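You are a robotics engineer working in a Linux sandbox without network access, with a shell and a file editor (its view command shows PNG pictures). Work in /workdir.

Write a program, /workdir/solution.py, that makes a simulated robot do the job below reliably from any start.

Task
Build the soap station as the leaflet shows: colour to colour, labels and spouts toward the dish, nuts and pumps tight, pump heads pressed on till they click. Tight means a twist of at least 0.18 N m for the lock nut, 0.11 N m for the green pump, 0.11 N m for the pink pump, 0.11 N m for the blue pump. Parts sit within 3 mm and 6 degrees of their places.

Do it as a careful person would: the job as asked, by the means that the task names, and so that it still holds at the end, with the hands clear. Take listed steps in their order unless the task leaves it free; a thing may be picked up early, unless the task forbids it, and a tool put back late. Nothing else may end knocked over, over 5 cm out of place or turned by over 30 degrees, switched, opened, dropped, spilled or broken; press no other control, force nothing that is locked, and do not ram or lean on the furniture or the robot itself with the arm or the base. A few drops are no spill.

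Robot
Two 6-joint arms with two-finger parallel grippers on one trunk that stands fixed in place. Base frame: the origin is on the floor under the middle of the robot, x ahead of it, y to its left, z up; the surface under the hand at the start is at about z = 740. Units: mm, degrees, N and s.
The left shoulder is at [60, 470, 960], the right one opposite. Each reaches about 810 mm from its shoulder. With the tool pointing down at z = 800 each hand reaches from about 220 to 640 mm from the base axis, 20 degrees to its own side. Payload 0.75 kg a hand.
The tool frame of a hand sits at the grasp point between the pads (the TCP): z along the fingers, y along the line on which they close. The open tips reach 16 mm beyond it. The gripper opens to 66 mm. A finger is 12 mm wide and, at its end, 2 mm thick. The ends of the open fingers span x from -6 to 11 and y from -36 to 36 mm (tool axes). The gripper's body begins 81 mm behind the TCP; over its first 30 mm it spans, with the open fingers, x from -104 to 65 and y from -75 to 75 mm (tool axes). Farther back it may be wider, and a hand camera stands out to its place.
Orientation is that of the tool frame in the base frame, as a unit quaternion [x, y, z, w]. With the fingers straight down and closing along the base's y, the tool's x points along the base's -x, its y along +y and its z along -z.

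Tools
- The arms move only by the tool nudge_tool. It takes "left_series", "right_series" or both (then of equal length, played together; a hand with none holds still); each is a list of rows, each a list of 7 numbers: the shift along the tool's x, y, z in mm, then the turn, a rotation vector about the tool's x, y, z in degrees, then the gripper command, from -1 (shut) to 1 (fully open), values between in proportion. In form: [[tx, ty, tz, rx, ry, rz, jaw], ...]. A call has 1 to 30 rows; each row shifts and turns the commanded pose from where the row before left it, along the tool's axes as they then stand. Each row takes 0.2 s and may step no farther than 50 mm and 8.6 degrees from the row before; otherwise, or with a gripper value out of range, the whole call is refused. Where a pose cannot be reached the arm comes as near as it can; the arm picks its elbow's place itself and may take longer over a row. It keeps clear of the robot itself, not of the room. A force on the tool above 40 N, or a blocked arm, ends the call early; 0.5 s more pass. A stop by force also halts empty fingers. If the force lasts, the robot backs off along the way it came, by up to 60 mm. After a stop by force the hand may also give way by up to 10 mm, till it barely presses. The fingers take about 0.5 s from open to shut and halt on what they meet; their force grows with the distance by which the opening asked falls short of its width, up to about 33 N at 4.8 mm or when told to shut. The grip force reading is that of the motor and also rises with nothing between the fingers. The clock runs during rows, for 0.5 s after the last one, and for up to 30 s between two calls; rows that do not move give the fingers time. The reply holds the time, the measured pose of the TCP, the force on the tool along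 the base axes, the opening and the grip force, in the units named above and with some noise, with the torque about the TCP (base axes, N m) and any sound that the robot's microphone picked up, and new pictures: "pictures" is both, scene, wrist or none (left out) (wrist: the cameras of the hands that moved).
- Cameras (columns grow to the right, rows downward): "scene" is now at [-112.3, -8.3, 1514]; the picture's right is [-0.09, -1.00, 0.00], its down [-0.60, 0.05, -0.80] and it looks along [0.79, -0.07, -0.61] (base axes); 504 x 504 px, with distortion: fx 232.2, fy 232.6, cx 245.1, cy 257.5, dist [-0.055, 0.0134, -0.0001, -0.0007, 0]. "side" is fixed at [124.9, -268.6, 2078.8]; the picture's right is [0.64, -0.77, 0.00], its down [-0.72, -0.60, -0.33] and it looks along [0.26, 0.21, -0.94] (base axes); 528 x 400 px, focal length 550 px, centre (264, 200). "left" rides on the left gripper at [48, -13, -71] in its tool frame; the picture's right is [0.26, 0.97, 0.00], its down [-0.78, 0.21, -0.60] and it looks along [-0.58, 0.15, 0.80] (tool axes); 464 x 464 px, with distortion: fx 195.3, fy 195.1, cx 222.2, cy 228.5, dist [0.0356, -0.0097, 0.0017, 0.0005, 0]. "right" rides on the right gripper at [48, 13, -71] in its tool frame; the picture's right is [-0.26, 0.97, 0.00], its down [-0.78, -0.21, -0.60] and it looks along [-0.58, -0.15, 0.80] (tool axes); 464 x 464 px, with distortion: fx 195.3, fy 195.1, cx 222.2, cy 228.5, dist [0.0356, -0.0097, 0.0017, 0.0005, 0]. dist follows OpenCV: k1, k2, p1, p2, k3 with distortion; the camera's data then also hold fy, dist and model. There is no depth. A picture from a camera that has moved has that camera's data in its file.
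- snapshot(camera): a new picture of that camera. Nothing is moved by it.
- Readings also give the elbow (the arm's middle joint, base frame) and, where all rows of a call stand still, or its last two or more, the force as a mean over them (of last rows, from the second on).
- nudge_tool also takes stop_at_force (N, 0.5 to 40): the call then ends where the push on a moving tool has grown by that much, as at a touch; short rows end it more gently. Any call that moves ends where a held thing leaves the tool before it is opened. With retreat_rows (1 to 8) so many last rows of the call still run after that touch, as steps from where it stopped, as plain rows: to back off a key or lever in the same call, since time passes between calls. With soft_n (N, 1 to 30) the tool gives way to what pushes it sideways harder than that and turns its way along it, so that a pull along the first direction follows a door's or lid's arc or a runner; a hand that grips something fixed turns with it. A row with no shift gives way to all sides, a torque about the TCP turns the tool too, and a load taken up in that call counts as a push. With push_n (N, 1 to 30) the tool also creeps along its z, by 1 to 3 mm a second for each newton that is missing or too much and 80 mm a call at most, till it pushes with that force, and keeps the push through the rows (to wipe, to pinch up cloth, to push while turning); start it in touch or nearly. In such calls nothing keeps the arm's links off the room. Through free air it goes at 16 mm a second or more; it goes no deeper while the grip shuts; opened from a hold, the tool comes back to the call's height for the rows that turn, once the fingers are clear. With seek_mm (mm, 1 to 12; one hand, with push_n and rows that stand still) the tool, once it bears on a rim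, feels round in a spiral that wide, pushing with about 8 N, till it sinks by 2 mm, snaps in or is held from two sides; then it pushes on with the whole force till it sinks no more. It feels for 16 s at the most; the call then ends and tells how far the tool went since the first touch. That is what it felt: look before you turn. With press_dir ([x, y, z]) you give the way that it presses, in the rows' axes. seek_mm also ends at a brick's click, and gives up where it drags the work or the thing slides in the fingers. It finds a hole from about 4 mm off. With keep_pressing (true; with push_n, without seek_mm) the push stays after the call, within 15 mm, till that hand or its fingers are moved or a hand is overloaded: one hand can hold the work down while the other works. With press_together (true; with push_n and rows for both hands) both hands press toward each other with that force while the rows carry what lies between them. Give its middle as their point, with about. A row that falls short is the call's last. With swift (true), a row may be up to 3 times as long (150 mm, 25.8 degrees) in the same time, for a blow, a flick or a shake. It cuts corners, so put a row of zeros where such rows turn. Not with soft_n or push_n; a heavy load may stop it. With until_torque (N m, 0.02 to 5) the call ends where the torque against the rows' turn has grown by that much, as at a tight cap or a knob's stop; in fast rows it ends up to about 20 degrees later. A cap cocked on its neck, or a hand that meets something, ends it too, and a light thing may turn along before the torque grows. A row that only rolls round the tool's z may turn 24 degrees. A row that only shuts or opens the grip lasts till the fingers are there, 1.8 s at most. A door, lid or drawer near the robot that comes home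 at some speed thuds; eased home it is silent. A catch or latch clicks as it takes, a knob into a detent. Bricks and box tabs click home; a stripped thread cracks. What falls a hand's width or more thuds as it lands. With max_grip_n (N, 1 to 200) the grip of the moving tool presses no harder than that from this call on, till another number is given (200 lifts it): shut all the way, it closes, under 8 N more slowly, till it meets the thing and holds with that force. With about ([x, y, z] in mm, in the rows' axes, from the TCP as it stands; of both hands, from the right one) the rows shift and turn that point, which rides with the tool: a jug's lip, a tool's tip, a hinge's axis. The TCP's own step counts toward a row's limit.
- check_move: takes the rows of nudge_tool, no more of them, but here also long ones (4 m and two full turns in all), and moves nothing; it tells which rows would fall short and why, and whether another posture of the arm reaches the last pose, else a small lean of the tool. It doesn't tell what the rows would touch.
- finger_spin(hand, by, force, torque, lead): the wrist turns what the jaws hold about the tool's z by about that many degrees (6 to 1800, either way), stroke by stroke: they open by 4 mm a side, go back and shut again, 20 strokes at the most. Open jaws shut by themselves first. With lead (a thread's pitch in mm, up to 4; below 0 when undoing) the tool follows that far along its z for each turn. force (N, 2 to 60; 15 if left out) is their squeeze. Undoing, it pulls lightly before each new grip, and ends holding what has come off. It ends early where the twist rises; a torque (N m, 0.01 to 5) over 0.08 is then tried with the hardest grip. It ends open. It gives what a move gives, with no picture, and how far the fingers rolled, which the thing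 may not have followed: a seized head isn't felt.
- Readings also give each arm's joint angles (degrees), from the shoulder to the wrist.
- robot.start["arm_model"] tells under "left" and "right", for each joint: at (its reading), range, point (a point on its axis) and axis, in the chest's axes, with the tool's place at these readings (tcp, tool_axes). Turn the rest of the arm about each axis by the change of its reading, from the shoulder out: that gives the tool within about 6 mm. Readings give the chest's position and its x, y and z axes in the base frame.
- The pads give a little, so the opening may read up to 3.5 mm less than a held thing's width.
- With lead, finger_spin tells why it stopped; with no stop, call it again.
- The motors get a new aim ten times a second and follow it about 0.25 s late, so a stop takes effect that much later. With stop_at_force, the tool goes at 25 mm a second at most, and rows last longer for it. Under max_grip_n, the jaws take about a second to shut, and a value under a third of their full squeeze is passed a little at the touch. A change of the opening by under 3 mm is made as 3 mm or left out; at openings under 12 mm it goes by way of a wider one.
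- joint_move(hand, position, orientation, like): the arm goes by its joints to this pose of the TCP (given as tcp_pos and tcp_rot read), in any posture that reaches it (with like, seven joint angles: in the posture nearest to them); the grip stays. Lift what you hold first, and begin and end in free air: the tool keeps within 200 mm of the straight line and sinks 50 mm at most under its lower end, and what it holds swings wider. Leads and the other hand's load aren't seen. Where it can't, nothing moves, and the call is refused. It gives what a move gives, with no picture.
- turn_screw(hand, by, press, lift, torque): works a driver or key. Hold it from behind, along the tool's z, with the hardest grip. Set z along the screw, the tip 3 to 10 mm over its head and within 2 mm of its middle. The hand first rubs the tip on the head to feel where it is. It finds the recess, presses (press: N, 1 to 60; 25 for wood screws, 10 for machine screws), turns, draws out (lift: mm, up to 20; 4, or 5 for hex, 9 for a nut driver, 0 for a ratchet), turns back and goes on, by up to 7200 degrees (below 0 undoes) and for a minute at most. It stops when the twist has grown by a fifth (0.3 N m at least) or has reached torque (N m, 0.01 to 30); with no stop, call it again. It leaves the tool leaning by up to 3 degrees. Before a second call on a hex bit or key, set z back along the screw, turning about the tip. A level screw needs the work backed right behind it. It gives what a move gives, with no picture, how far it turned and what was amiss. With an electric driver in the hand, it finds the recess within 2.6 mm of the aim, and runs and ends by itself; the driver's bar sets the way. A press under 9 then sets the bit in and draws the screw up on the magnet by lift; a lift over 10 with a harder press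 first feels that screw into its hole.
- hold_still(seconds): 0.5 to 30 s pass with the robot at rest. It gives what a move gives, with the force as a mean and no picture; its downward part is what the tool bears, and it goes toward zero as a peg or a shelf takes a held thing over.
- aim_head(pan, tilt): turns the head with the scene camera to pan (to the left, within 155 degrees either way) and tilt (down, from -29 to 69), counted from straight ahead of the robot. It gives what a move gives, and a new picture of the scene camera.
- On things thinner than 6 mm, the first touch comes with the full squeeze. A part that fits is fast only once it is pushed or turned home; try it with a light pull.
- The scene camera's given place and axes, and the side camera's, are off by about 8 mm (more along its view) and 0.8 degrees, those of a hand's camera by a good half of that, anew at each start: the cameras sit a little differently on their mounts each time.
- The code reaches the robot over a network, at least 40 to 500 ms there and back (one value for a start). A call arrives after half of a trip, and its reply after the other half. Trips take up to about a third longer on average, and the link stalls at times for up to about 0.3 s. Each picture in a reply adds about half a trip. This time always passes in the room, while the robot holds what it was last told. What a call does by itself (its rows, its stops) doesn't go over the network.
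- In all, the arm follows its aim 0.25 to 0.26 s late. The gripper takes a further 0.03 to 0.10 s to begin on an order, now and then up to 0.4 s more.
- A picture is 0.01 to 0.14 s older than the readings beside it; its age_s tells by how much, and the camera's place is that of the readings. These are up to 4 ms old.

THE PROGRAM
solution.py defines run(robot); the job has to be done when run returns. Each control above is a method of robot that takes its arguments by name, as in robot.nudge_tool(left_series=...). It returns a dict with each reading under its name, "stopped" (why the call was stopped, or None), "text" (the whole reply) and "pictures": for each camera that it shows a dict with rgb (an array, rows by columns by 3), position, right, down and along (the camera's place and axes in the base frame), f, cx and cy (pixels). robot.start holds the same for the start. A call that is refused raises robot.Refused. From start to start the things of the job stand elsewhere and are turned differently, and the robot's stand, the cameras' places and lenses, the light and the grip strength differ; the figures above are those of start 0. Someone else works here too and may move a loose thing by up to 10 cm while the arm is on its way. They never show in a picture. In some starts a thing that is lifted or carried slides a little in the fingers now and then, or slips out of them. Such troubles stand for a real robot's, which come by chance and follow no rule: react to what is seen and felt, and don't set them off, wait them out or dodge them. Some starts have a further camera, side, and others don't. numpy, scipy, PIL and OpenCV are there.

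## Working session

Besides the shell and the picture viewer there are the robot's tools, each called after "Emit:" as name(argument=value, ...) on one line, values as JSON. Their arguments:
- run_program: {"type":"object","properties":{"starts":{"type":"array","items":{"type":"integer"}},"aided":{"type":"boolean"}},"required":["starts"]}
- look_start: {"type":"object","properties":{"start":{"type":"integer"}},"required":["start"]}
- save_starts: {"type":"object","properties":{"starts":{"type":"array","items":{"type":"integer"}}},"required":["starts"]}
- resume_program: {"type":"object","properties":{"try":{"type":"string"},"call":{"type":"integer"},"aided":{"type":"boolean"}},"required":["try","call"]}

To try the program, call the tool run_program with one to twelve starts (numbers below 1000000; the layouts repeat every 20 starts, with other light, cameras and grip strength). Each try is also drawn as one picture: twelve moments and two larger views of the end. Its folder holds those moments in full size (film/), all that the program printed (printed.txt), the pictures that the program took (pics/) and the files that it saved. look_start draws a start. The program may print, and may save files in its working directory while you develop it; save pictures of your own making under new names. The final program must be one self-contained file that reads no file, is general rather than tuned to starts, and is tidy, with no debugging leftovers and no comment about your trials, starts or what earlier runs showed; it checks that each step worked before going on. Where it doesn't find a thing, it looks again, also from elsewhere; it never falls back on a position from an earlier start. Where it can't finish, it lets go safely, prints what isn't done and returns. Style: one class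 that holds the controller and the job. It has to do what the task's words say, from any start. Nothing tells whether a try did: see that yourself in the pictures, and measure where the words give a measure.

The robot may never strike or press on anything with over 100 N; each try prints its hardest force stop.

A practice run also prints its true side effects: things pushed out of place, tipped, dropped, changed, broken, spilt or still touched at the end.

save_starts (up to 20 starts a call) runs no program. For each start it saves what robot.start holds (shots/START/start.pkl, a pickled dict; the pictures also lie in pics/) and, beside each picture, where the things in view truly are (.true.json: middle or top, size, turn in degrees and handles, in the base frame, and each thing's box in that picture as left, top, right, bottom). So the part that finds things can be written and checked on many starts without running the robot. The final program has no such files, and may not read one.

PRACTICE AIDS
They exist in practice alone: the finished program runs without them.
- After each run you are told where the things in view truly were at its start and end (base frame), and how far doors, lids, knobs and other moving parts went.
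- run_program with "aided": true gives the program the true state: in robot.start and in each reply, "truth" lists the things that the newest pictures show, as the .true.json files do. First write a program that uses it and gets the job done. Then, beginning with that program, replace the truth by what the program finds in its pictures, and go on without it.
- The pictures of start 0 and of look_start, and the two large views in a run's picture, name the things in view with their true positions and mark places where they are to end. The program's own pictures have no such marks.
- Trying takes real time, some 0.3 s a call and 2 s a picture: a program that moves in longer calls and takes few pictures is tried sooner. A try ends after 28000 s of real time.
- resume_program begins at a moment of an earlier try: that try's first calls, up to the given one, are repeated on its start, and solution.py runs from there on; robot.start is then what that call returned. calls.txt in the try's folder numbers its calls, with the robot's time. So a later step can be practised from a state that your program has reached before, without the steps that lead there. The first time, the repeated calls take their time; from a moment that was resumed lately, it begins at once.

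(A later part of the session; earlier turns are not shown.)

Emit:
run_program(starts=[364,365,366,367,368,369,370,371,372,373,374,375])

```text
start 364: the program ran to its end; ended at 1681 s after 708 calls; force stops 0; side effects: none; picture: runs/049_start364/film.png
truly, at the start (base frame, mm): soap station stand middle [436.0, 143.0, 800.0], turned 26.0 degrees; drip dish middle [376.0, -50.0, 752.0], turned 0.0 degrees; drip grid middle [376.0, -125.0, 754.0], turned 0.0 degrees; lock bar middle [426.0, -197.0, 760.0], turned 0.0 degrees; green pump bottle middle [462.0, 351.0, 800.0], turned -90.0 degrees; pink pump bottle middle [462.0, 499.0, 800.0], turned -90.0 degrees; blue pump bottle middle [462.0, 425.0, 800.0], turned -90.0 degrees; lock nut middle [516.0, -58.0, 753.0], turned 120.0 degrees; lock nut middle [496.0, -123.0, 753.0], turned -90.0 degrees; green pump middle [390.0, 425.0, 802.0], turned -90.0 degrees; green pump head middle [317.0, 350.0, 753.0], turned -25.0 degrees; pink pump middle [390.0, 351.0, 802.0], turned -90.0 degrees; pink pump head middle [317.0, 424.0, 753.0], turned -25.0 degrees; blue pump middle [390.0, 499.0, 802.0], turned -90.0 degrees; blue pump head middle [317.0, 498.0, 753.0], turned -25.0 degrees; soap stand tray middle [426.0, -125.0, 748.0], turned -90.0 degrees
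truly, at the end (base frame, mm): soap station stand middle [340.0, 129.0, 800.0], turned -94.0 degrees; drip dish middle [307.0, 132.0, 760.0], turned 86.0 degrees; drip grid middle [307.0, 132.0, 766.0], turned 86.0 degrees; lock bar middle [374.0, 126.0, 841.0], turned 86.0 degrees; green pump bottle middle [379.0, 183.0, 808.0], turned -94.0 degrees; pink pump bottle middle [375.0, 126.0, 808.0], turned -94.0 degrees; blue pump bottle middle [370.0, 70.0, 808.0], turned -94.0 degrees; lock nut middle [382.0, 232.0, 855.0], turned -141.0 degrees; lock nut middle [367.0, 20.0, 855.0], turned -84.0 degrees; green pump middle [379.0, 183.0, 833.0], turned -124.0 degrees; green pump head middle [357.0, 184.0, 886.0], turned -93.0 degrees; pink pump middle [375.0, 126.0, 833.0], turned -125.0 degrees; pink pump head middle [353.0, 128.0, 885.0], turned -95.0 degrees; blue pump middle [370.0, 70.0, 833.0], turned -154.0 degrees; blue pump head middle [349.0, 71.0, 884.0], turned -93.0 degrees; pump bottle tray middle [424.0, 427.0, 779.0], turned -90.0 degrees
The soap station is built.

start 365: the program ran to its end; ended at 1662 s after 763 calls; force stops 0; side effects: none; picture: runs/049_start365/film.png
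truly, at the start (base frame, mm): soap station stand middle [433.0, 87.0, 800.0], turned 142.0 degrees; drip dish middle [361.0, -102.0, 752.0], turned 1.0 degrees; drip grid middle [363.0, -177.0, 754.0], turned 1.0 degrees; lock bar middle [414.0, -248.0, 760.0], turned 1.0 degrees; green pump bottle middle [462.0, 301.0, 800.0], turned -90.0 degrees; pink pump bottle middle [462.0, 449.0, 800.0], turned -90.0 degrees; blue pump bottle middle [499.0, 367.0, 800.0], turned 134.0 degrees; lock nut middle [501.0, -97.0, 753.0], turned 31.0 degrees; lock nut middle [461.0, -169.0, 753.0], turned -179.0 degrees; green pump middle [390.0, 375.0, 802.0], turned -90.0 degrees; green pump head middle [317.0, 300.0, 753.0], turned -25.0 degrees; pink pump middle [390.0, 301.0, 802.0], turned -90.0 degrees; pink pump head middle [317.0, 374.0, 753.0], turned -25.0 degrees; blue pump middle [390.0, 449.0, 802.0], turned -90.0 degrees; blue pump head middle [317.0, 448.0, 753.0], turned -25.0 degrees; pump bottle tray middle [426.0, 375.0, 779.0], turned -90.0 degrees
truly, at the end (base frame, mm): soap station stand middle [331.0, 74.0, 800.0], turned 89.0 degrees; drip dish middle [366.0, 73.0, 760.0], turned -91.0 degrees; drip grid middle [365.0, 74.0, 766.0], turned 89.0 degrees; lock bar middle [296.0, 75.0, 841.0], turned -92.0 degrees; green pump bottle middle [296.0, 17.0, 808.0], turned 89.0 degrees; pink pump bottle middle [296.0, 75.0, 808.0], turned 90.0 degrees; blue pump bottle middle [297.0, 131.0, 808.0], turned 88.0 degrees; lock nut middle [294.0, -32.0, 855.0], turned -4.0 degrees; lock nut middle [298.0, 180.0, 855.0], turned 130.0 degrees; green pump middle [296.0, 17.0, 833.0], turned -134.0 degrees; green pump head middle [317.0, 16.0, 886.0], turned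 88.0 degrees; pink pump middle [296.0, 75.0, 833.0], turned -119.0 degrees; pink pump head middle [317.0, 74.0, 886.0], turned 89.0 degrees; blue pump middle [297.0, 131.0, 833.0], turned -149.0 degrees; blue pump head middle [319.0, 131.0, 885.0], turned 89.0 degrees; pump bottle tray middle [427.0, 374.0, 779.0], turned -90.0 degrees
The soap station is built.

start 366: the program ran to its end; ended at 2002 s after 922 calls; force stops 0; side effects: none; picture: runs/049_start366/film.png
truly, at the start (base frame, mm): soap station stand middle [475.0, 128.0, 800.0], turned 87.0 degrees; drip dish middle [426.0, -50.0, 752.0], turned 0.0 degrees; drip grid middle [426.0, -125.0, 754.0], turned 0.0 degrees; lock bar middle [476.0, -197.0, 760.0], turned 0.0 degrees; green pump bottle middle [512.0, 351.0, 800.0], turned -90.0 degrees; pink pump bottle middle [512.0, 499.0, 800.0], turned -90.0 degrees; blue pump bottle middle [512.0, 425.0, 800.0], turned -90.0 degrees; lock nut middle [546.0, -55.0, 753.0], turned -90.0 degrees; lock nut middle [527.0, -105.0, 753.0], turned -172.0 degrees; green pump middle [440.0, 425.0, 802.0], turned -90.0 degrees; green pump head middle [367.0, 350.0, 753.0], turned -25.0 degrees; pink pump middle [440.0, 351.0, 802.0], turned -90.0 degrees; pink pump head middle [367.0, 424.0, 753.0], turned -25.0 degrees; blue pump middle [569.0, 498.0, 759.0], turned 85.0 degrees; blue pump head middle [367.0, 498.0, 753.0], turned -25.0 degrees; blue pyjama top middle [504.0, -629.0, 775.0], its own corners (two of the hem, then the upper outer ends) [[528.0, -689.0, 741.0], [481.0, -638.0, 741.0], [515.0, -523.0, 741.0], [543.0, -604.0, 741.0]], the middle of its top edge [526.0, -613.0, 817.0], 17% lying open
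truly, at the end (base frame, mm): soap station stand middle [428.0, 145.0, 800.0], turned 76.0 degrees; drip dish middle [461.0, 137.0, 760.0], turned 76.0 degrees; drip grid middle [460.0, 137.0, 766.0], turned 75.0 degrees; lock bar middle [394.0, 154.0, 841.0], turned 76.0 degrees; green pump bottle middle [381.0, 98.0, 808.0], turned 76.0 degrees; pink pump bottle middle [394.0, 154.0, 808.0], turned 76.0 degrees; blue pump bottle middle [407.0, 209.0, 808.0], turned 75.0 degrees; lock nut middle [419.0, 257.0, 855.0], turned -6.0 degrees; lock nut middle [369.0, 51.0, 855.0], turned -160.0 degrees; green pump middle [381.0, 98.0, 833.0], turned -133.0 degrees; green pump head middle [402.0, 93.0, 886.0], turned 76.0 degrees; pink pump middle [394.0, 154.0, 833.0], turned -118.0 degrees; pink pump head middle [415.0, 149.0, 885.0], turned 76.0 degrees; blue pump middle [407.0, 209.0, 833.0], turned 23.0 degrees; blue pump head middle [428.0, 204.0, 884.0], turned 77.0 degrees; pump bottle tray middle [474.0, 424.0, 779.0], turned -90.0 degrees
The soap station is built.

start 367: the program ran to its end; ended at 1593 s after 731 calls; force stops 0; side effects: none; picture: runs/049_start367/film.png
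truly, at the start (base frame, mm): soap station stand middle [460.0, 83.0, 800.0], turned 173.0 degrees; drip dish middle [372.0, -99.0, 752.0], turned 1.0 degrees; drip grid middle [373.0, -174.0, 754.0], turned 1.0 degrees; lock bar middle [424.0, -246.0, 760.0], turned 1.0 degrees; green pump bottle middle [462.0, 301.0, 800.0], turned -90.0 degrees; pink pump bottle middle [462.0, 449.0, 800.0], turned -90.0 degrees; blue pump bottle middle [489.0, 375.0, 800.0], turned 150.0 degrees; lock nut middle [492.0, -103.0, 753.0], turned -89.0 degrees; lock nut middle [493.0, -171.0, 753.0], turned -89.0 degrees; green pump middle [390.0, 375.0, 802.0], turned -90.0 degrees; green pump head middle [317.0, 300.0, 753.0], turned -25.0 degrees; pink pump middle [390.0, 301.0, 802.0], turned -90.0 degrees; pink pump head middle [317.0, 374.0, 753.0], turned -25.0 degrees; blue pump middle [390.0, 449.0, 802.0], turned -90.0 degrees; blue pump head middle [317.0, 448.0, 753.0], turned -25.0 degrees; pump bottle tray middle [426.0, 375.0, 779.0], turned -90.0 degrees
truly, at the end (base frame, mm): soap station stand middle [336.0, 87.0, 800.0], turned 89.0 degrees; drip dish middle [369.0, 86.0, 760.0], turned -91.0 degrees; drip grid middle [369.0, 85.0, 766.0], turned 89.0 degrees; lock bar middle [300.0, 88.0, 841.0], turned -91.0 degrees; green pump bottle middle [300.0, 31.0, 808.0], turned 89.0 degrees; pink pump bottle middle [301.0, 88.0, 808.0], turned 89.0 degrees; blue pump bottle middle [302.0, 145.0, 808.0], turned 87.0 degrees; lock nut middle [303.0, 194.0, 855.0], turned -14.0 degrees; lock nut middle [298.0, -18.0, 855.0], turned -90.0 degrees; green pump middle [300.0, 31.0, 833.0], turned -136.0 degrees; green pump head middle [321.0, 30.0, 886.0], turned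 87.0 degrees; pink pump middle [301.0, 88.0, 833.0], turned -132.0 degrees; pink pump head middle [322.0, 87.0, 886.0], turned 88.0 degrees; blue pump middle [302.0, 145.0, 833.0], turned -153.0 degrees; blue pump head middle [323.0, 145.0, 887.0], turned 90.0 degrees; pump bottle tray middle [429.0, 378.0, 779.0], turned -91.0 degrees
The soap station is built.

start 368: the program ran to its end; ended at 4415 s after 1520 calls; force stops 0; side effects: none; picture: runs/049_start368/film.png
truly, at the start (base frame, mm): soap station stand middle [602.0, 104.0, 800.0], turned 124.0 degrees; drip dish middle [526.0, -100.0, 752.0], turned 0.0 degrees; drip grid middle [526.0, -175.0, 754.0], turned 0.0 degrees; lock bar middle [576.0, -247.0, 760.0], turned 0.0 degrees; green pump bottle middle [612.0, 301.0, 800.0], turned -90.0 degrees; pink pump bottle middle [612.0, 449.0, 800.0], turned -90.0 degrees; blue pump bottle middle [628.0, 367.0, 800.0], turned -157.0 degrees; lock nut middle [668.0, -108.0, 753.0], turned -26.0 degrees; lock nut middle [655.0, -189.0, 753.0], turned -76.0 degrees; green pump middle [540.0, 375.0, 802.0], turned -90.0 degrees; green pump head middle [467.0, 300.0, 753.0], turned -25.0 degrees; pink pump middle [540.0, 301.0, 802.0], turned -90.0 degrees; pink pump head middle [467.0, 374.0, 753.0], turned -25.0 degrees; blue pump middle [540.0, 449.0, 802.0], turned -90.0 degrees; blue pump head middle [467.0, 448.0, 753.0], turned -25.0 degrees; pump bottle tray middle [576.0, 375.0, 779.0], turned -90.0 degrees
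truly, at the end (base frame, mm): soap station stand middle [509.0, 118.0, 800.0], turned 65.0 degrees; drip dish middle [539.0, 104.0, 760.0], turned 65.0 degrees; drip grid middle [538.0, 104.0, 766.0], turned 65.0 degrees; lock bar middle [478.0, 132.0, 841.0], turned 65.0 degrees; green pump bottle middle [453.0, 82.0, 808.0], turned 65.0 degrees; pink pump bottle middle [477.0, 133.0, 808.0], turned 64.0 degrees; blue pump bottle middle [501.0, 184.0, 808.0], turned 65.0 degrees; lock nut middle [432.0, 37.0, 855.0], turned -26.0 degrees; lock nut middle [522.0, 229.0, 855.0], turned 15.0 degrees; green pump middle [453.0, 82.0, 833.0], turned -116.0 degrees; green pump head middle [749.0, -40.0, 749.0], turned -28.0 degrees; pink pump middle [477.0, 133.0, 833.0], turned -115.0 degrees; pink pump head middle [466.0, 374.0, 753.0], turned -25.0 degrees; blue pump middle [501.0, 184.0, 833.0], turned -114.0 degrees; blue pump head middle [466.0, 448.0, 753.0], turned -25.0 degrees; pump bottle tray middle [575.0, 375.0, 779.0], turned -90.0 degrees
Stopped: the green head was tried too often
Not done: put green head, press green head, put pink head, press pink head, put blue head, press blue head, turn green head, turn pink head, turn blue head.

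start 369: the program ran to its end; ended at 1749 s after 722 calls; force stops 0; side effects: none; picture: runs/049_start369/film.png
truly, at the start (base frame, mm): soap station stand middle [441.0, 12.0, 800.0], turned 101.0 degrees; drip dish middle [376.0, -200.0, 752.0], turned 0.0 degrees; drip grid middle [376.0, -275.0, 754.0], turned 0.0 degrees; lock bar middle [426.0, -347.0, 760.0], turned 0.0 degrees; green pump bottle middle [462.0, 201.0, 800.0], turned -90.0 degrees; pink pump bottle middle [462.0, 349.0, 800.0], turned -90.0 degrees; blue pump bottle middle [462.0, 275.0, 800.0], turned -90.0 degrees; lock nut middle [496.0, -205.0, 753.0], turned -90.0 degrees; lock nut middle [496.0, -273.0, 753.0], turned -90.0 degrees; green pump middle [390.0, 275.0, 802.0], turned -90.0 degrees; green pump head middle [317.0, 200.0, 753.0], turned -25.0 degrees; pink pump middle [390.0, 201.0, 802.0], turned -90.0 degrees; pink pump head middle [317.0, 274.0, 753.0], turned -25.0 degrees; blue pump middle [390.0, 349.0, 802.0], turned -90.0 degrees; blue pump head middle [317.0, 348.0, 753.0], turned -25.0 degrees; pump bottle tray middle [426.0, 275.0, 779.0], turned -90.0 degrees
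truly, at the end (base frame, mm): soap station stand middle [386.0, 14.0, 800.0], turned 65.0 degrees; drip dish middle [416.0, 0.0, 760.0], turned 65.0 degrees; drip grid middle [417.0, -1.0, 766.0], turned 65.0 degrees; lock bar middle [354.0, 28.0, 841.0], turned 65.0 degrees; green pump bottle middle [330.0, -23.0, 808.0], turned 64.0 degrees; pink pump bottle middle [354.0, 29.0, 808.0], turned 65.0 degrees; blue pump bottle middle [378.0, 80.0, 808.0], turned 65.0 degrees; lock nut middle [399.0, 125.0, 855.0], turned 21.0 degrees; lock nut middle [309.0, -67.0, 855.0], turned -69.0 degrees; green pump middle [330.0, -23.0, 833.0], turned 111.0 degrees; green pump head middle [349.0, -32.0, 885.0], turned 65.0 degrees; pink pump middle [354.0, 29.0, 833.0], turned -78.0 degrees; pink pump head middle [373.0, 21.0, 885.0], turned 68.0 degrees; blue pump middle [378.0, 80.0, 833.0], turned -129.0 degrees; blue pump head middle [397.0, 71.0, 885.0], turned 65.0 degrees; pump bottle tray middle [424.0, 276.0, 779.0], turned -90.0 degrees
The soap station is built.

start 370: the program ran to its end; ended at 1647 s after 700 calls; force stops 0; side effects: none; picture: runs/049_start370/film.png
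truly, at the start (base frame, mm): soap station stand middle [353.0, 145.0, 800.0], turned -99.0 degrees; drip dish middle [326.0, -50.0, 752.0], turned 0.0 degrees; drip grid middle [326.0, -125.0, 754.0], turned 0.0 degrees; lock bar middle [376.0, -197.0, 760.0], turned 0.0 degrees; green pump bottle middle [412.0, 351.0, 800.0], turned -90.0 degrees; pink pump bottle middle [425.0, 509.0, 800.0], turned 85.0 degrees; blue pump bottle middle [412.0, 425.0, 800.0], turned -90.0 degrees; lock nut middle [446.0, -55.0, 753.0], turned -90.0 degrees; lock nut middle [446.0, -123.0, 753.0], turned -90.0 degrees; green pump middle [340.0, 425.0, 802.0], turned -90.0 degrees; green pump head middle [267.0, 350.0, 753.0], turned -25.0 degrees; pink pump middle [340.0, 351.0, 802.0], turned -90.0 degrees; pink pump head middle [267.0, 424.0, 753.0], turned -25.0 degrees; blue pump middle [340.0, 499.0, 802.0], turned -90.0 degrees; blue pump head middle [267.0, 498.0, 753.0], turned -25.0 degrees; soap stand tray middle [376.0, -125.0, 748.0], turned -90.0 degrees
truly, at the end (base frame, mm): soap station stand middle [341.0, 153.0, 800.0], turned -98.0 degrees; drip dish middle [307.0, 158.0, 760.0], turned -98.0 degrees; drip grid middle [307.0, 159.0, 766.0], turned 82.0 degrees; lock bar middle [375.0, 148.0, 841.0], turned -98.0 degrees; green pump bottle middle [383.0, 205.0, 808.0], turned -98.0 degrees; pink pump bottle middle [376.0, 149.0, 808.0], turned -98.0 degrees; blue pump bottle middle [368.0, 92.0, 808.0], turned -98.0 degrees; lock nut middle [390.0, 253.0, 855.0], turned -145.0 degrees; lock nut middle [361.0, 43.0, 855.0], turned -12.0 degrees; green pump middle [383.0, 205.0, 833.0], turned -127.0 degrees; green pump head middle [362.0, 207.0, 886.0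], turned -97.0 degrees; pink pump middle [376.0, 149.0, 833.0], turned -112.0 degrees; pink pump head middle [355.0, 152.0, 885.0], turned -99.0 degrees; blue pump middle [368.0, 92.0, 833.0], turned -157.0 degrees; blue pump head middle [346.0, 96.0, 884.0], turned -100.0 degrees; pump bottle tray middle [376.0, 426.0, 779.0], turned -90.0 degrees
The soap station is built.

start 371: the program ran to its end; ended at 1933 s after 886 calls; force stops 0; side effects: none; picture: runs/049_start371/film.png
truly, at the start (base frame, mm): soap station stand middle [572.0, 84.0, 800.0], turned -89.0 degrees; drip dish middle [526.0, -100.0, 752.0], turned 0.0 degrees; drip grid middle [539.0, -171.0, 754.0], turned -4.0 degrees; lock bar middle [576.0, -247.0, 760.0], turned 0.0 degrees; green pump bottle middle [612.0, 301.0, 800.0], turned -90.0 degrees; pink pump bottle middle [612.0, 449.0, 800.0], turned -90.0 degrees; blue pump bottle middle [639.0, 372.0, 800.0], turned 116.0 degrees; lock nut middle [646.0, -105.0, 753.0], turned -90.0 degrees; lock nut middle [646.0, -173.0, 753.0], turned -90.0 degrees; green pump middle [566.0, 357.0, 759.0], turned -124.0 degrees; green pump head middle [467.0, 300.0, 753.0], turned -25.0 degrees; pink pump middle [540.0, 301.0, 802.0], turned -90.0 degrees; pink pump head middle [467.0, 374.0, 753.0], turned -25.0 degrees; blue pump middle [540.0, 449.0, 802.0], turned -90.0 degrees; blue pump head middle [467.0, 448.0, 753.0], turned -25.0 degrees
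truly, at the end (base frame, mm): soap station stand middle [482.0, 118.0, 800.0], turned 68.0 degrees; drip dish middle [513.0, 105.0, 760.0], turned 68.0 degrees; drip grid middle [512.0, 105.0, 766.0], turned 69.0 degrees; lock bar middle [450.0, 132.0, 841.0], turned 68.0 degrees; green pump bottle middle [428.0, 79.0, 808.0], turned 67.0 degrees; pink pump bottle middle [449.0, 131.0, 808.0], turned 67.0 degrees; blue pump bottle middle [471.0, 184.0, 808.0], turned 68.0 degrees; lock nut middle [410.0, 33.0, 855.0], turned -53.0 degrees; lock nut middle [488.0, 230.0, 855.0], turned -90.0 degrees; green pump middle [428.0, 79.0, 833.0], turned 158.0 degrees; green pump head middle [448.0, 71.0, 885.0], turned 70.0 degrees; pink pump middle [449.0, 131.0, 833.0], turned -113.0 degrees; pink pump head middle [469.0, 124.0, 885.0], turned 69.0 degrees; blue pump middle [471.0, 184.0, 833.0], turned -126.0 degrees; blue pump head middle [491.0, 176.0, 885.0], turned 69.0 degrees; pump bottle tray middle [563.0, 381.0, 779.0], turned -87.0 degrees
The soap station is built.

start 372: the program ran to its end; ended at 1534 s after 728 calls; force stops 0; side effects: none; picture: runs/049_start372/film.png
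truly, at the start (base frame, mm): soap station stand middle [470.0, 78.0, 800.0], turned -92.0 degrees; drip dish middle [426.0, -100.0, 752.0], turned 0.0 degrees; drip grid middle [426.0, -175.0, 754.0], turned 0.0 degrees; lock bar middle [476.0, -247.0, 760.0], turned 0.0 degrees; green pump bottle middle [512.0, 301.0, 800.0], turned -90.0 degrees; pink pump bottle middle [512.0, 449.0, 800.0], turned -90.0 degrees; blue pump bottle middle [512.0, 375.0, 800.0], turned -90.0 degrees; lock nut middle [546.0, -105.0, 753.0], turned -90.0 degrees; lock nut middle [546.0, -173.0, 753.0], turned -90.0 degrees; green pump middle [440.0, 375.0, 802.0], turned -90.0 degrees; green pump head middle [367.0, 300.0, 753.0], turned -25.0 degrees; pink pump middle [440.0, 301.0, 802.0], turned -90.0 degrees; pink pump head middle [367.0, 374.0, 753.0], turned -25.0 degrees; blue pump middle [440.0, 449.0, 802.0], turned -90.0 degrees; blue pump head middle [367.0, 448.0, 753.0], turned -25.0 degrees; soap stand tray middle [476.0, -175.0, 748.0], turned -90.0 degrees
truly, at the end (base frame, mm): soap station stand middle [397.0, 88.0, 800.0], turned 83.0 degrees; drip dish middle [431.0, 84.0, 760.0], turned -97.0 degrees; drip grid middle [432.0, 84.0, 766.0], turned -97.0 degrees; lock bar middle [363.0, 93.0, 841.0], turned -96.0 degrees; green pump bottle middle [355.0, 36.0, 808.0], turned 84.0 degrees; pink pump bottle middle [362.0, 93.0, 808.0], turned 83.0 degrees; blue pump bottle middle [368.0, 150.0, 808.0], turned 83.0 degrees; lock nut middle [350.0, -13.0, 855.0], turned -102.0 degrees; lock nut middle [374.0, 198.0, 855.0], turned -23.0 degrees; green pump middle [355.0, 36.0, 833.0], turned -155.0 degrees; green pump head middle [376.0, 34.0, 885.0], turned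 85.0 degrees; pink pump middle [362.0, 93.0, 833.0], turned -112.0 degrees; pink pump head middle [383.0, 90.0, 885.0], turned 83.0 degrees; blue pump middle [368.0, 150.0, 833.0], turned -140.0 degrees; blue pump head middle [390.0, 148.0, 884.0], turned 85.0 degrees; pump bottle tray middle [471.0, 376.0, 779.0], turned -90.0 degrees
The soap station is built.

start 373: the program ran to its end; ended at 2709 s after 1278 calls; force stops 2, the hardest at 40 N; side effects: none; picture: runs/049_start373/film.png
truly, at the start (base frame, mm): soap station stand middle [452.0, -51.0, 800.0], turned 104.0 degrees; drip dish middle [376.0, -250.0, 752.0], turned 0.0 degrees; drip grid middle [376.0, -325.0, 754.0], turned 0.0 degrees; lock bar middle [426.0, -397.0, 760.0], turned 0.0 degrees; green pump bottle middle [462.0, 151.0, 800.0], turned -90.0 degrees; pink pump bottle middle [502.0, 298.0, 800.0], turned 58.0 degrees; blue pump bottle middle [504.0, 225.0, 800.0], turned -93.0 degrees; lock nut middle [496.0, -255.0, 753.0], turned -90.0 degrees; lock nut middle [485.0, -312.0, 753.0], turned -56.0 degrees; green pump middle [390.0, 225.0, 802.0], turned -90.0 degrees; green pump head middle [317.0, 150.0, 753.0], turned -25.0 degrees; pink pump middle [390.0, 151.0, 802.0], turned -90.0 degrees; pink pump head middle [317.0, 224.0, 753.0], turned -25.0 degrees; blue pump middle [390.0, 299.0, 802.0], turned -90.0 degrees; blue pump head middle [317.0, 298.0, 753.0], turned -25.0 degrees; pump bottle tray middle [426.0, 225.0, 779.0], turned -90.0 degrees
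truly, at the end (base frame, mm): soap station stand middle [359.0, -3.0, 800.0], turned 54.0 degrees; drip dish middle [386.0, -23.0, 760.0], turned 54.0 degrees; drip grid middle [386.0, -22.0, 766.0], turned -126.0 degrees; lock bar middle [331.0, 17.0, 841.0], turned 54.0 degrees; green pump bottle middle [297.0, -29.0, 808.0], turned 53.0 degrees; pink pump bottle middle [330.0, 18.0, 808.0], turned 55.0 degrees; blue pump bottle middle [364.0, 64.0, 808.0], turned 54.0 degrees; lock nut middle [269.0, -69.0, 855.0], turned -95.0 degrees; lock nut middle [392.0, 104.0, 855.0], turned -94.0 degrees; green pump middle [297.0, -29.0, 833.0], turned -83.0 degrees; green pump head middle [314.0, -42.0, 885.0], turned 53.0 degrees; pink pump middle [330.0, 18.0, 833.0], turned -103.0 degrees; pink pump head middle [347.0, 5.0, 885.0], turned 54.0 degrees; blue pump middle [364.0, 64.0, 833.0], turned -139.0 degrees; blue pump head middle [381.0, 51.0, 886.0], turned 53.0 degrees; soap stand tray middle [426.0, -325.0, 748.0], turned -90.0 degrees
The soap station is built.

start 374: the program ran to its end; ended at 2132 s after 849 calls; force stops 1, the hardest at 40 N; side effects: none; picture: runs/049_start374/film.png
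truly, at the start (base frame, mm): soap station stand middle [427.0, -15.0, 800.0], turned 13.0 degrees; drip dish middle [376.0, -200.0, 752.0], turned 0.0 degrees; drip grid middle [376.0, -275.0, 754.0], turned 0.0 degrees; lock bar middle [426.0, -347.0, 760.0], turned 0.0 degrees; green pump bottle middle [462.0, 201.0, 800.0], turned -90.0 degrees; pink pump bottle middle [462.0, 349.0, 800.0], turned -90.0 degrees; blue pump bottle middle [462.0, 275.0, 800.0], turned -90.0 degrees; lock nut middle [517.0, -211.0, 753.0], turned 86.0 degrees; lock nut middle [495.0, -259.0, 753.0], turned 79.0 degrees; green pump middle [390.0, 275.0, 802.0], turned -90.0 degrees; green pump head middle [317.0, 200.0, 753.0], turned -25.0 degrees; pink pump middle [390.0, 201.0, 802.0], turned -90.0 degrees; pink pump head middle [317.0, 274.0, 753.0], turned -25.0 degrees; blue pump middle [390.0, 349.0, 802.0], turned -90.0 degrees; blue pump head middle [317.0, 348.0, 753.0], turned -25.0 degrees; pump bottle tray middle [426.0, 275.0, 779.0], turned -90.0 degrees
truly, at the end (base frame, mm): soap station stand middle [399.0, 83.0, 800.0], turned -10.0 degrees; drip dish middle [394.0, 50.0, 760.0], turned 170.0 degrees; drip grid middle [394.0, 51.0, 766.0], turned 170.0 degrees; lock bar middle [406.0, 117.0, 841.0], turned -10.0 degrees; green pump bottle middle [349.0, 128.0, 808.0], turned -10.0 degrees; pink pump bottle middle [406.0, 117.0, 808.0], turned -10.0 degrees; blue pump bottle middle [462.0, 107.0, 808.0], turned -10.0 degrees; lock nut middle [301.0, 136.0, 855.0], turned -110.0 degrees; lock nut middle [510.0, 99.0, 855.0], turned 156.0 degrees; green pump middle [349.0, 128.0, 833.0], turned -24.0 degrees; green pump head middle [346.0, 107.0, 885.0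], turned -9.0 degrees; pink pump middle [406.0, 117.0, 833.0], turned -25.0 degrees; pink pump head middle [522.0, 337.0, 753.0], turned 40.0 degrees; blue pump middle [462.0, 107.0, 833.0], turned 21.0 degrees; blue pump head middle [322.0, 354.0, 753.0], turned -27.0 degrees; pump bottle tray middle [430.0, 279.0, 779.0], turned -91.0 degrees
Stopped: the pink head was tried too often
Not done: put pink head, press pink head, put blue head, press blue head, turn pink head, turn blue head.

start 375: the program ran to its end; ended at 2345 s after 1015 calls; force stops 0; side effects: none; picture: runs/049_start375/film.png
truly, at the start (base frame, mm): soap station stand middle [523.0, 45.0, 800.0], turned 20.0 degrees; drip dish middle [483.0, -154.0, 752.0], turned -7.0 degrees; drip grid middle [474.0, -228.0, 754.0], turned -7.0 degrees; lock bar middle [515.0, -306.0, 760.0], turned -7.0 degrees; green pump bottle middle [562.0, 251.0, 800.0], turned -90.0 degrees; pink pump bottle middle [576.0, 402.0, 800.0], turned -116.0 degrees; blue pump bottle middle [562.0, 325.0, 800.0], turned -90.0 degrees; lock nut middle [612.0, -182.0, 753.0], turned -180.0 degrees; lock nut middle [584.0, -227.0, 753.0], turned 96.0 degrees; green pump middle [490.0, 325.0, 802.0], turned -90.0 degrees; green pump head middle [417.0, 250.0, 753.0], turned -25.0 degrees; pink pump middle [490.0, 251.0, 802.0], turned -90.0 degrees; pink pump head middle [417.0, 324.0, 753.0], turned -25.0 degrees; blue pump middle [490.0, 399.0, 802.0], turned -90.0 degrees; blue pump head middle [417.0, 398.0, 753.0], turned -25.0 degrees; pump bottle tray middle [526.0, 325.0, 779.0], turned -90.0 degrees
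truly, at the end (base frame, mm): soap station stand middle [427.0, 81.0, 800.0], turned 85.0 degrees; drip dish middle [460.0, 78.0, 760.0], turned 85.0 degrees; drip grid middle [459.0, 77.0, 766.0], turned 85.0 degrees; lock bar middle [392.0, 85.0, 841.0], turned 85.0 degrees; green pump bottle middle [387.0, 27.0, 808.0], turned 84.0 degrees; pink pump bottle middle [391.0, 85.0, 808.0], turned 85.0 degrees; blue pump bottle middle [396.0, 141.0, 808.0], turned 84.0 degrees; lock nut middle [401.0, 190.0, 855.0], turned 153.0 degrees; lock nut middle [383.0, -22.0, 855.0], turned 89.0 degrees; green pump middle [387.0, 27.0, 833.0], turned -132.0 degrees; green pump head middle [408.0, 26.0, 885.0], turned 85.0 degrees; pink pump middle [391.0, 85.0, 833.0], turned -109.0 degrees; pink pump head middle [412.0, 83.0, 885.0], turned 85.0 degrees; blue pump middle [396.0, 141.0, 833.0], turned -126.0 degrees; blue pump head middle [418.0, 139.0, 885.0], turned 85.0 degrees; pump bottle tray middle [522.0, 324.0, 779.0], turned -91.0 degrees
The soap station is built.
```

```bash
cd /workdir; cat t56.py t55.py t61.py; tail -3 runs/049_start374/calls.txt | cut -c1-300; grep -n -i "stop\|heard\|thud" runs/049_start374/calls.txt | cut -c1-200 | tail -20; grep -n -i "stop\|heard\|thud\|seek" runs/049_start368/calls.txt | cut -c1-200 | tail -20
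```

```text
from replay import *
start=getlog('044_start291').start
mount={a:inv(SoapStation.tcp(start,a))@make_view(start['pictures'][a]).pose for a in('left','right')}
run=sys.argv[1]; out=[]
for f in sorted(glob.glob(f'runs/{run}/pics/*.json'),key=lambda f:int(f.split('/')[-1].split('_')[0])):
    n,a=f.split('/')[-1][:-5].split('_')[:2]
    if a not in mount or not int(sys.argv[2])<=int(n)<=int(sys.argv[3]): continue
    d=json.load(open(f)); cam=frame(np.array([d['right'],d['down'],d['along']]).T,d['position']); t=cam@inv(mount[a])
    out.append('%s%s %d,%d,%d t%d'%(n,a[0],*t[:3,3],angle_between(t[:3,2],-Z)))
print('; '.join(out))
import sys,glob
from PIL import Image,ImageDraw
items=[a.split(':') for a in sys.argv[1:]]; s=300; cols=4
W=Image.new('RGB',(s*cols,s*((len(items)-1)//cols+1)))
for k,(run,n) in enumerate(items):
    f=glob.glob(f'runs/{run}/pics/{int(n):03d}_*.png')[0]; im=Image.open(f).convert('RGB').crop((130,110,350,330)).resize((s,s),Image.LANCZOS)
    ImageDraw.Draw(im).text((3,3),run+' '+n,fill='yellow'); W.paste(im,(k%cols*s,k//cols*s))
W.save('v/a.png')
import sys,glob
from PIL import Image,ImageDraw
run=sys.argv[1]; s=int(sys.argv[2]); items=sys.argv[3:]; cols=1200//s
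W=Image.new('RGB',(s*cols,s*((len(items)-1)//cols+1)))
for k,n in enumerate(items):
    f=glob.glob(f'runs/{run}/pics/{int(n):03d}_*.png')[0]; im=Image.open(f).convert('RGB').crop((60,40,420,400)).resize((s,s),Image.LANCZOS)
    ImageDraw.Draw(im).text((3,3),n,fill='yellow'); W.paste(im,(k%cols*s,k//cols*s))
W.save('v/b.png')
847 2126.8 s nudge_tool
848 2130.5 s nudge_tool
849 2131.6 s nudge_tool
```

View /workdir/runs/049_start374/film.png

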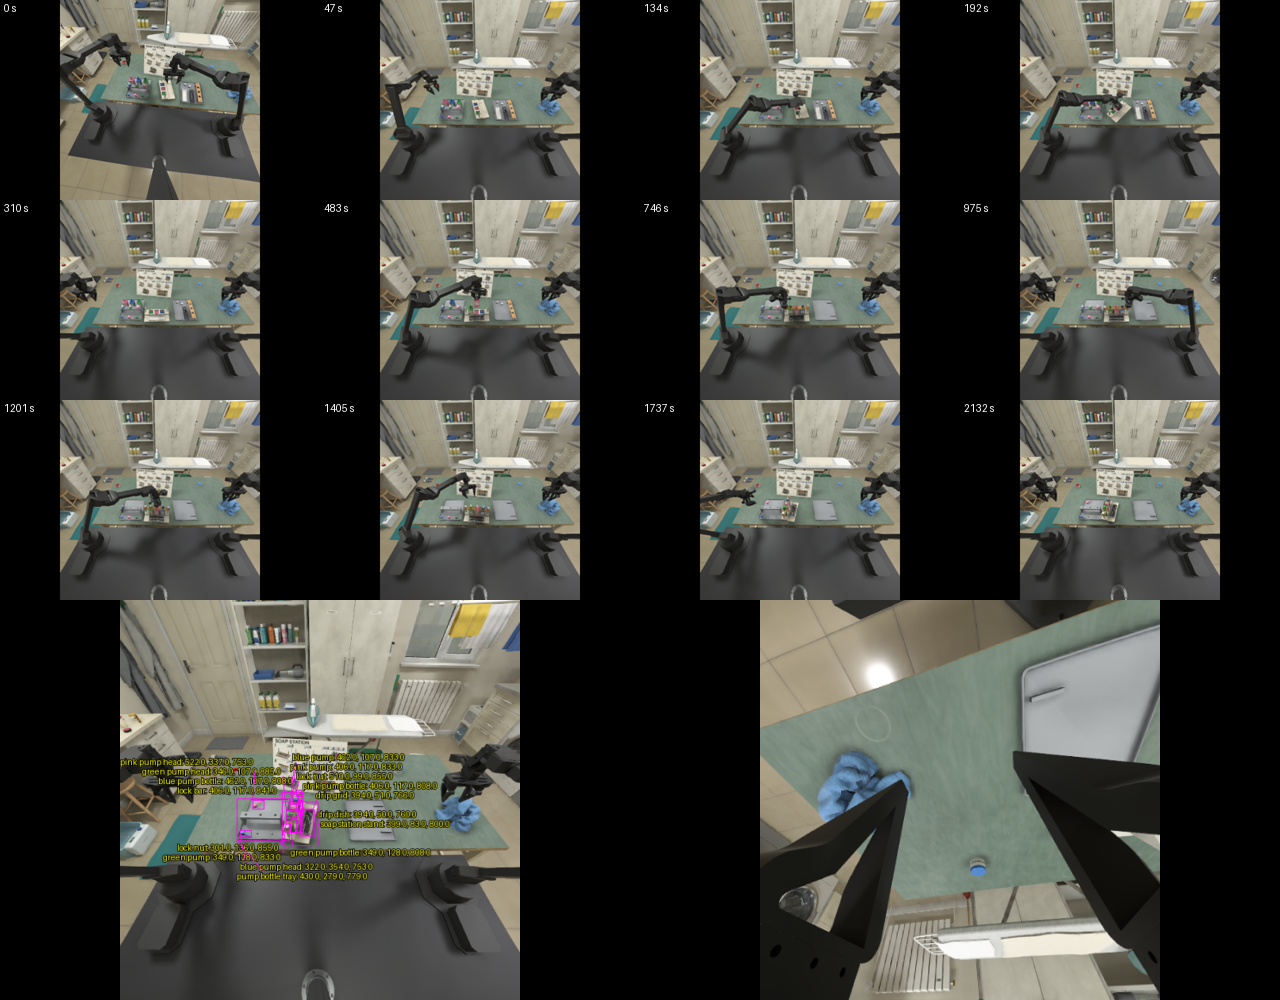

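View /workdir/runs/049_start368/film.png

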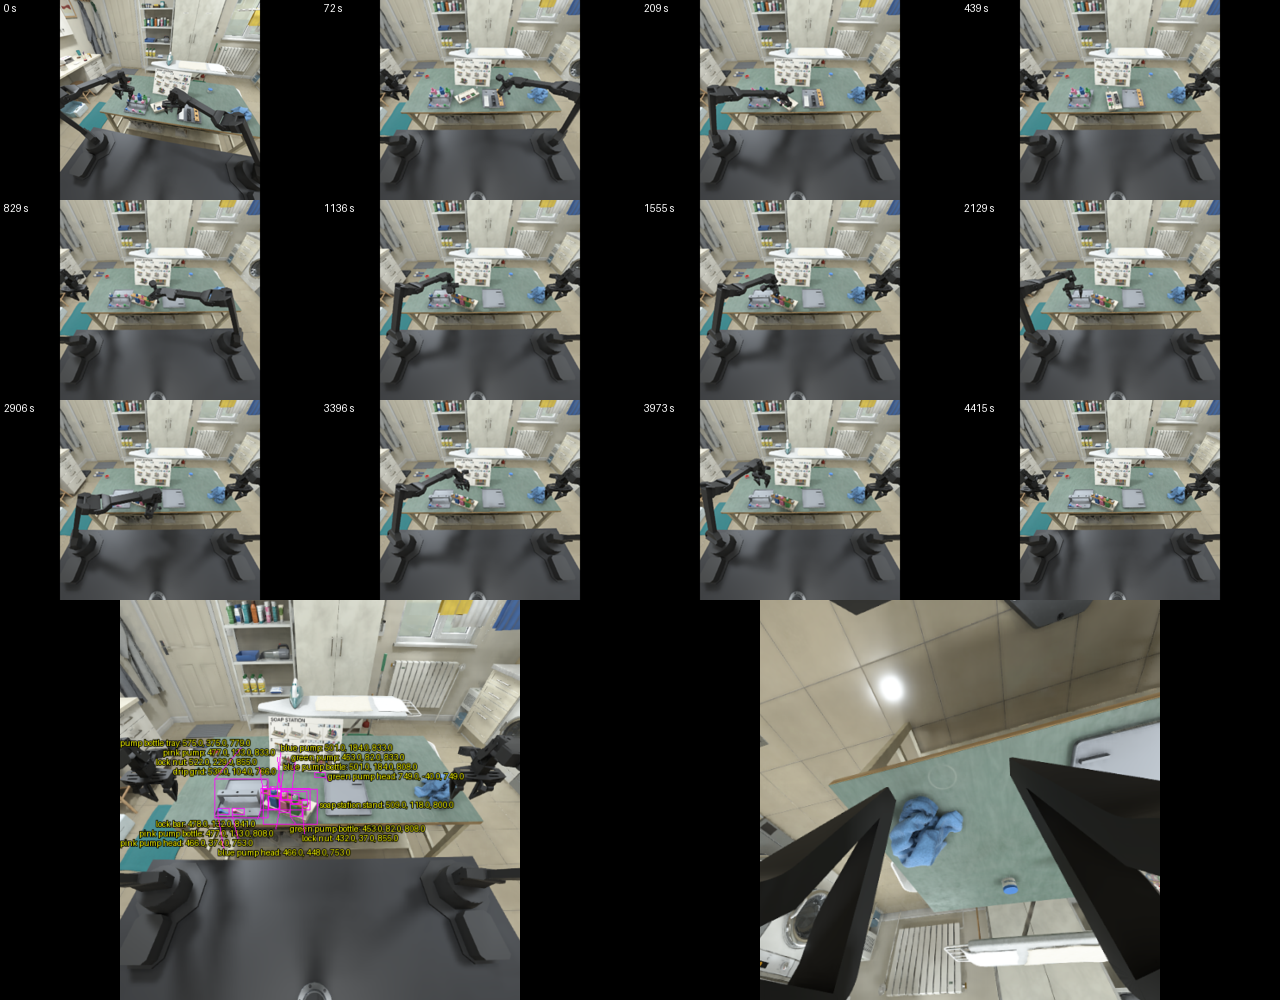

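```bash
cd /workdir && python t56.py 049_start374 660 850; echo; python t56.py 049_start368 900 1330 | cut -c1-7000
```

```text
663r 364,-35,870 t1; 665r 365,-38,863 t1; 666r 364,-37,862 t1; 669r 361,-37,864 t1; 670r 359,-36,864 t1; 671r 359,-36,864 t1; 674r 360,-37,902 t0; 676l 430,72,932 t24; 678l 330,44,941 t7; 679l 188,67,919 t36; 680l 327,217,813 t11; 682l 321,220,784 t10; 685l 321,221,765 t10; 687l 323,218,763 t10; 689l 324,217,794 t11; 690l 367,76,923 t9; 692l 368,75,908 t9; 693l 369,75,908 t9; 694l 369,75,907 t9; 707l 368,72,931 t8; 708l 326,292,869 t20; 710l 325,291,841 t21; 713l 325,290,762 t20; 714l 325,291,762 t20; 717l 324,292,792 t21; 718l 363,17,921 t20; 720l 365,16,905 t21; 736l 361,18,893 t18; 740l 443,112,944 t30; 741l 433,109,934 t28; 745l 442,102,943 t28; 746l 310,138,915 t32; 747l 267,65,942 t18; 748l 381,30,978 t23; 749l 237,-37,992 t19; 750l 376,24,982 t14; 752l 213,-45,942 t29; 753l 255,144,953 t24; 754l 331,87,965 t23; 755l 454,116,937 t27; 756l 435,282,965 t17; 757l 320,373,948 t30; 758l 253,190,955 t25; 759l 398,206,964 t20; 760l 275,36,929 t36; 763r 417,-317,923 t30; 764r 407,-157,954 t14; 765r 303,-165,978 t10; 766r 175,-148,905 t35; 767r 352,-82,949 t14; 771l 102,-51,987 t23; 772l 273,22,950 t19; 773l 132,144,969 t20; 774l 21,92,943 t26; 775l 13,-48,899 t36; 776l 503,51,999 t22; 777l 358,-16,939 t30; 778l 452,105,962 t17; 779l 561,182,940 t27; 780l 532,94,987 t19; 781l 612,135,929 t31; 782l 547,63,933 t29; 783l 504,-2,945 t32; 784l 503,355,793 t8; 788l 502,355,802 t21; 789l 568,456,876 t31; 790l 410,407,880 t32; 796r 584,-150,926 t36; 797r 574,-108,936 t32; 798r 551,-51,932 t31; 799r 567,-73,964 t26; 800r 512,-14,937 t40; 802l 497,370,1001 t13; 803l 547,509,934 t32; 804l 379,384,954 t20; 805l 390,228,931 t32; 806l 552,305,952 t6; 810r 593,-126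,904 t39; 811r 599,-166,942 t33; 812r 583,-103,921 t34; 813r 540,-73,967 t30; 814r 532,-25,930 t37; 816l 409,479,889 t38; 817l 540,510,943 t28; 818l 446,336,977 t7; 819l 365,313,898 t34; 820l 485,186,916 t34; 826r 605,-180,937 t36; 827r 606,-116,923 t31; 828r 548,-74,931 t34; 830l 452,515,893 t38; 831l 545,326,1012 t14; 832l 424,416,966 t19; 833l 339,314,922 t34; 834l 485,177,934 t36; 839r 602,-151,928 t35; 840r 561,-113,960 t30; 841r 573,-58,905 t34; 842r 568,-67,965 t27; 843r 510,-22,945 t36; 845l 550,472,921 t24; 846l 397,445,915 t28; 847l 420,308,995 t22; 848l 443,208,938 t31; 849l 550,294,997 t7

901l 459,63,952 t20; 902l 538,157,968 t24; 903l 417,147,977 t11; 904l 522,262,924 t30; 908l 553,192,985 t19; 909l 500,276,951 t36; 910l 473,188,980 t19; 911l 398,154,927 t17; 915l 465,69,994 t16; 916l 387,38,931 t31; 917l 485,208,989 t27; 918l 254,218,895 t37; 920l 329,113,948 t23; 921l 338,276,930 t30; 922l 492,311,905 t38; 923l 476,497,926 t30; 924l 499,361,968 t13; 925l 303,443,928 t30; 926l 402,273,966 t22; 927l 261,302,923 t27; 928r 496,-120,937 t30; 929r 390,-83,957 t9; 930r 272,-92,920 t28; 931r 254,31,942 t26; 932r 349,-9,983 t16; 934l 143,12,912 t32; 935l 33,114,906 t35; 936l 131,174,971 t15; 937l 353,263,931 t33; 938l 286,74,963 t14; 939l 586,184,983 t18; 940l 613,321,931 t33; 941l 507,282,932 t33; 942l 481,173,961 t19; 943l 554,124,995 t19; 944l 126,201,914 t34; 946l 300,122,932 t28; 947l 275,289,992 t12; 948l 235,456,933 t32; 949l 383,370,901 t31; 950l 293,186,906 t37; 951l 367,38,931 t18; 952l 200,84,957 t15; 953l 318,22,970 t20; 954l 180,-59,923 t22; 955l 602,356,951 t31; 956l 527,193,987 t7; 957l 457,286,980 t9; 958l 581,466,926 t34; 959l 539,266,982 t15; 960l 520,52,956 t21; 961l 569,150,960 t24; 962l 504,121,971 t25; 963l 501,35,968 t23; 964l 388,-29,920 t34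; 968l 539,179,959 t31; 969l 405,39,940 t27; 970l 344,47,912 t24; 971l 303,160,966 t17; 972l 355,302,893 t38; 974l 449,136,979 t6; 975l 529,281,906 t37; 976l 443,513,911 t37; 977l 433,380,980 t21; 978l 263,347,925 t28; 979l 470,280,945 t14; 980l 325,206,898 t36; 982r 503,-140,967 t26; 983r 315,-127,946 t21; 984r 425,-105,984 t31; 985r 246,4,909 t35; 986r 370,-10,1010 t12; 988l 338,102,936 t27; 989l 345,286,919 t36; 990l 157,123,941 t21; 991l 208,24,924 t23; 992l 262,242,974 t30; 993l 456,54,943 t31; 994l 480,167,980 t18; 995l 508,267,912 t33; 996l 613,325,920 t35; 997l 568,205,955 t22; 998l 411,327,925 t26; 1000l 255,427,920 t29; 1001l 243,282,971 t6; 1002l 91,258,891 t37; 1003l 340,173,970 t16; 1004l 108,-59,909 t36; 1005l 280,0,958 t8; 1006l 243,102,946 t20; 1007l 381,74,939 t23; 1008l 301,197,915 t36; 1009l 594,387,977 t16; 1010l 488,445,903 t40; 1011l 450,329,953 t21; 1012l 533,193,936 t14; 1013l 563,317,1007 t19; 1014l 510,58,1006 t27; 1015l 368,-38,928 t32; 1016l 451,51,930 t19; 1017l 568,159,905 t33; 1018l 522,78,982 t22; 1021l 553,258,940 t36; 1022l 427,256,947 t37; 1023l 406,117,999 t14; 1024l 506,255,965 t21; 1025l 336,237,983 t21; 1026l 350,67,937 t15; 1027l 264,155,890 t34; 1028l 468,406,952 t26; 1029l 475,266,989 t16; 1030l 378,329,981 t4; 1032l 390,504,920 t34; 1033l 531,393,915 t27; 1035r 492,-203,937 t38; 1036r 307,-164,931 t31; 1037r 362,-66,991 t0; 1038r 259,-58,890 t35; 1039r 287,-3,976 t20; 1041l 309,158,945 t14; 1042l 298,278,915 t31; 1043l 153,209,971 t9; 1044l 159,73,951 t11; 1045l 310,64,942 t23; 1046l 546,113,965 t18; 1047l 519,205,981 t13; 1048l 454,235,932 t33; 1049l 611,320,921 t36; 1050l 601,197,952 t17; 1051l 439,294,927 t29; 1052l 246,439,946 t27; 1053l 219,296,956 t6; 1054l 163,131,908 t35; 1055l 334,257,998 t8; 1056l 164,-42,910 t24; 1057l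 128,141,922 t34; 1058l 249,56,987 t5; 1059l 287,178,933 t32; 1060l 396,49,957 t23; 1061l 592,369,956 t17; 1063l 519,421,929 t30; 1064l 433,317,960 t19; 1065l 419,207,949 t25; 1066l 538,216,965 t8; 1067l 489,21,992 t25; 1068l 383,-33,926 t31; 1069l 453,98,982 t16; 1070l 574,177,912 t35; 1071l 520,79,963 t28; 1074l 557,247,925 t38; 1075l 519,151,963 t7; 1076l 506,289,932 t31; 1077l 337,214,940 t19; 1078l 267,98,935 t24; 1079l 505,197,993 t29; 1080l 392,64,929 t15; 1081l 481,340,964 t11; 1082l 371,265,966 t24; 1083l 344,502,933 t32; 1084l 403,396,970 t16; 1085l 528,431,898 t33; 1087r 487,-182,922 t38; 1088r 393,-130,989 t23; 1089r 265,-111,936 t26; 1090r 251,25,941 t26; 1091r 374,-13,1005 t8; 1093l 362,173,947 t25; 1094l 212,101,953 t16; 1096l 190,208,945 t10; 1097l 153,-1,924 t29; 1098l 65,161,896 t34; 1099l 579,160,957 t17; 1100l 458,221,949 t28; 1101l 542,288,900 t36; 1102l 547,201,977 t23; 1103l 624,315,952 t30; 1104l 293,438,900 t34; 1105l 430,255,934 t30; 1106l 287,217,981 t19; 1107l 191,297,960 t15; 1108l 269,154,925 t23; 1109l 170,-47,918 t24; 1110l 352,36,940 t28; 1111l 181,85,955 t17; 1112l 300,201,932 t37; 1113l 353,110,962 t22; 1114l 602,400,914 t28; 1115l 498,464,935 t36; 1116l 385,390,928 t37; 1117l 465,239,965 t18; 1118l 576,298,982 t11; 1119l 477,24,958 t26; 1120l 389,-9,925 t32; 1121l 487,117,954 t28; 1122l 569,186,946 t31; 1123l 529,76,968 t25; 1126l 576,261,943 t36; 1127l 432,210,927 t36; 1128l 381,240,985 t24; 1129l 516,255,926 t32; 1131l 341,277,896 t36; 1132l 357,123,970 t14; 1133l 259,195,914 t34; 1134l 455,232,959 t15; 1135l 301,224,935 t27; 1136l 507,390,987 t28; 1137l 335,383,952 t18; 1138l 526,465,924 t31; 1140r 515,-173,956 t34; 1141r 371,-199,940 t34; 1142r 323,-99,992 t9; 1143r 253,-12,912 t30; 1144r 418,-41,979 t17; 1146l 332,182,961 t19; 1147l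 303,286,904 t36; 1148l 170,212,1002 t4; 1149l 67,150,909 t28; 1150l 184,33,933 t21; 1151l 504,83,953 t22; 1152l 540,220,936 t23; 1153l 500,322,917 t39; 1154l 619,339,934 t36; 1155l 593,238,994 t26; 1156l 283,466,918 t34; 1157l 450,316,928 t34; 1158l 267,289,997 t10; 1159l 94,280,915 t33; 1160l 245,116,930 t30; 1161l 245,-10,961 t11; 1162l 168,-35,936 t18; 1163l 174,141,877 t39; 1164l 242,111,980 t15; 1166l 331,5,948 t5; 1167l 565,446,911 t34; 1168l 429,395,891 t39; 1169l 519,323,996 t12; 1170l 417,263,927 t25; 1171l 510,201,937 t17; 1172l 475,3,975 t23; 1173l 382,-10,902 t31; 1174l 454,87,990 t16; 1175l 573,157,918 t32; 1176l 513,66,1003 t25; 1179l 506,118,1000 t13; 1180l 547,243,933 t37; 1181l 498,301,943 t30; 1182l 376,104,992 t23; 1183l 395,228,967 t20; 1184l 264,208,949 t25; 1185l 324,97,940 t15; 1186l 481,282,986 t9; 1187l 311,229,940 t24; 1188l 360,353,961 t5; 1189l 398,515,950 t28; 1190l 532,402,954 t20; 1192r 463,-106,1000 t19; 1193r 436,-197,906 t42; 1194r 351,-57,960 t6; 1195r 271,38,954 t25; 1196r 354,-17,997 t15; 1198l 327,233,930 t26; 1199l 283,109,973 t7; 1200l 182,173,962 t1; 1201l 77,51,919 t30; 1202l 231,48,940 t16; 1204l 539,106,977 t19; 1205l 501,191,946 t19; 1206l 542,274,908 t32; 1207l 606,339,934 t35; 1208l 595,215,1001 t18; 1209l 415,331,892 t36; 1210l 286,443,922 t31; 1211l 214,273,943 t13; 1212l 371,301,984 t27; 1213l 256,124,896 t34; 1214l 283,-8,970 t10; 1215l 112,3,897 t31; 1216l 208,99,924 t21; 1217l 314,181,922 t34; 1218l 397,96,941 t28; 1219l 581,346,998 t8; 1220l 426,378,901 t37; 1221l 573,424,915 t33; 1222l 485,275,949 t8; 1223l 552,212,965 t10; 1224l 502,30,975 t23; 1225l 374,2,911 t36; 1226l 476,106,979 t21; 1227l 575,159,951 t28; 1228l 497,40,1005 t24; 1231l 555,215,987 t22; 1232l 470,253,949 t34; 1233l 516,323,918 t39; 1234l 401,91,962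 t18; 1235l 388,228,975 t21; 1236l 254,224,916 t36; 1237l 311,37,938 t24; 1238l 468,224,939 t21; 1239l 470,394,947 t24; 1240l 320,312,991 t15; 1241l 303,489,919 t35; 1242l 476,472,913 t30; 1245r 418,-69,984 t15; 1246r 515,-192,945 t38; 1247r 311,-114,937 t22; 1248r 231,-34,929 t29; 1249r 390,-20,1014 t13; 1251l 300,79,925 t21; 1252l 305,265,943 t24; 1253l 126,213,961 t18; 1254l 100,51,900 t31; 12
```

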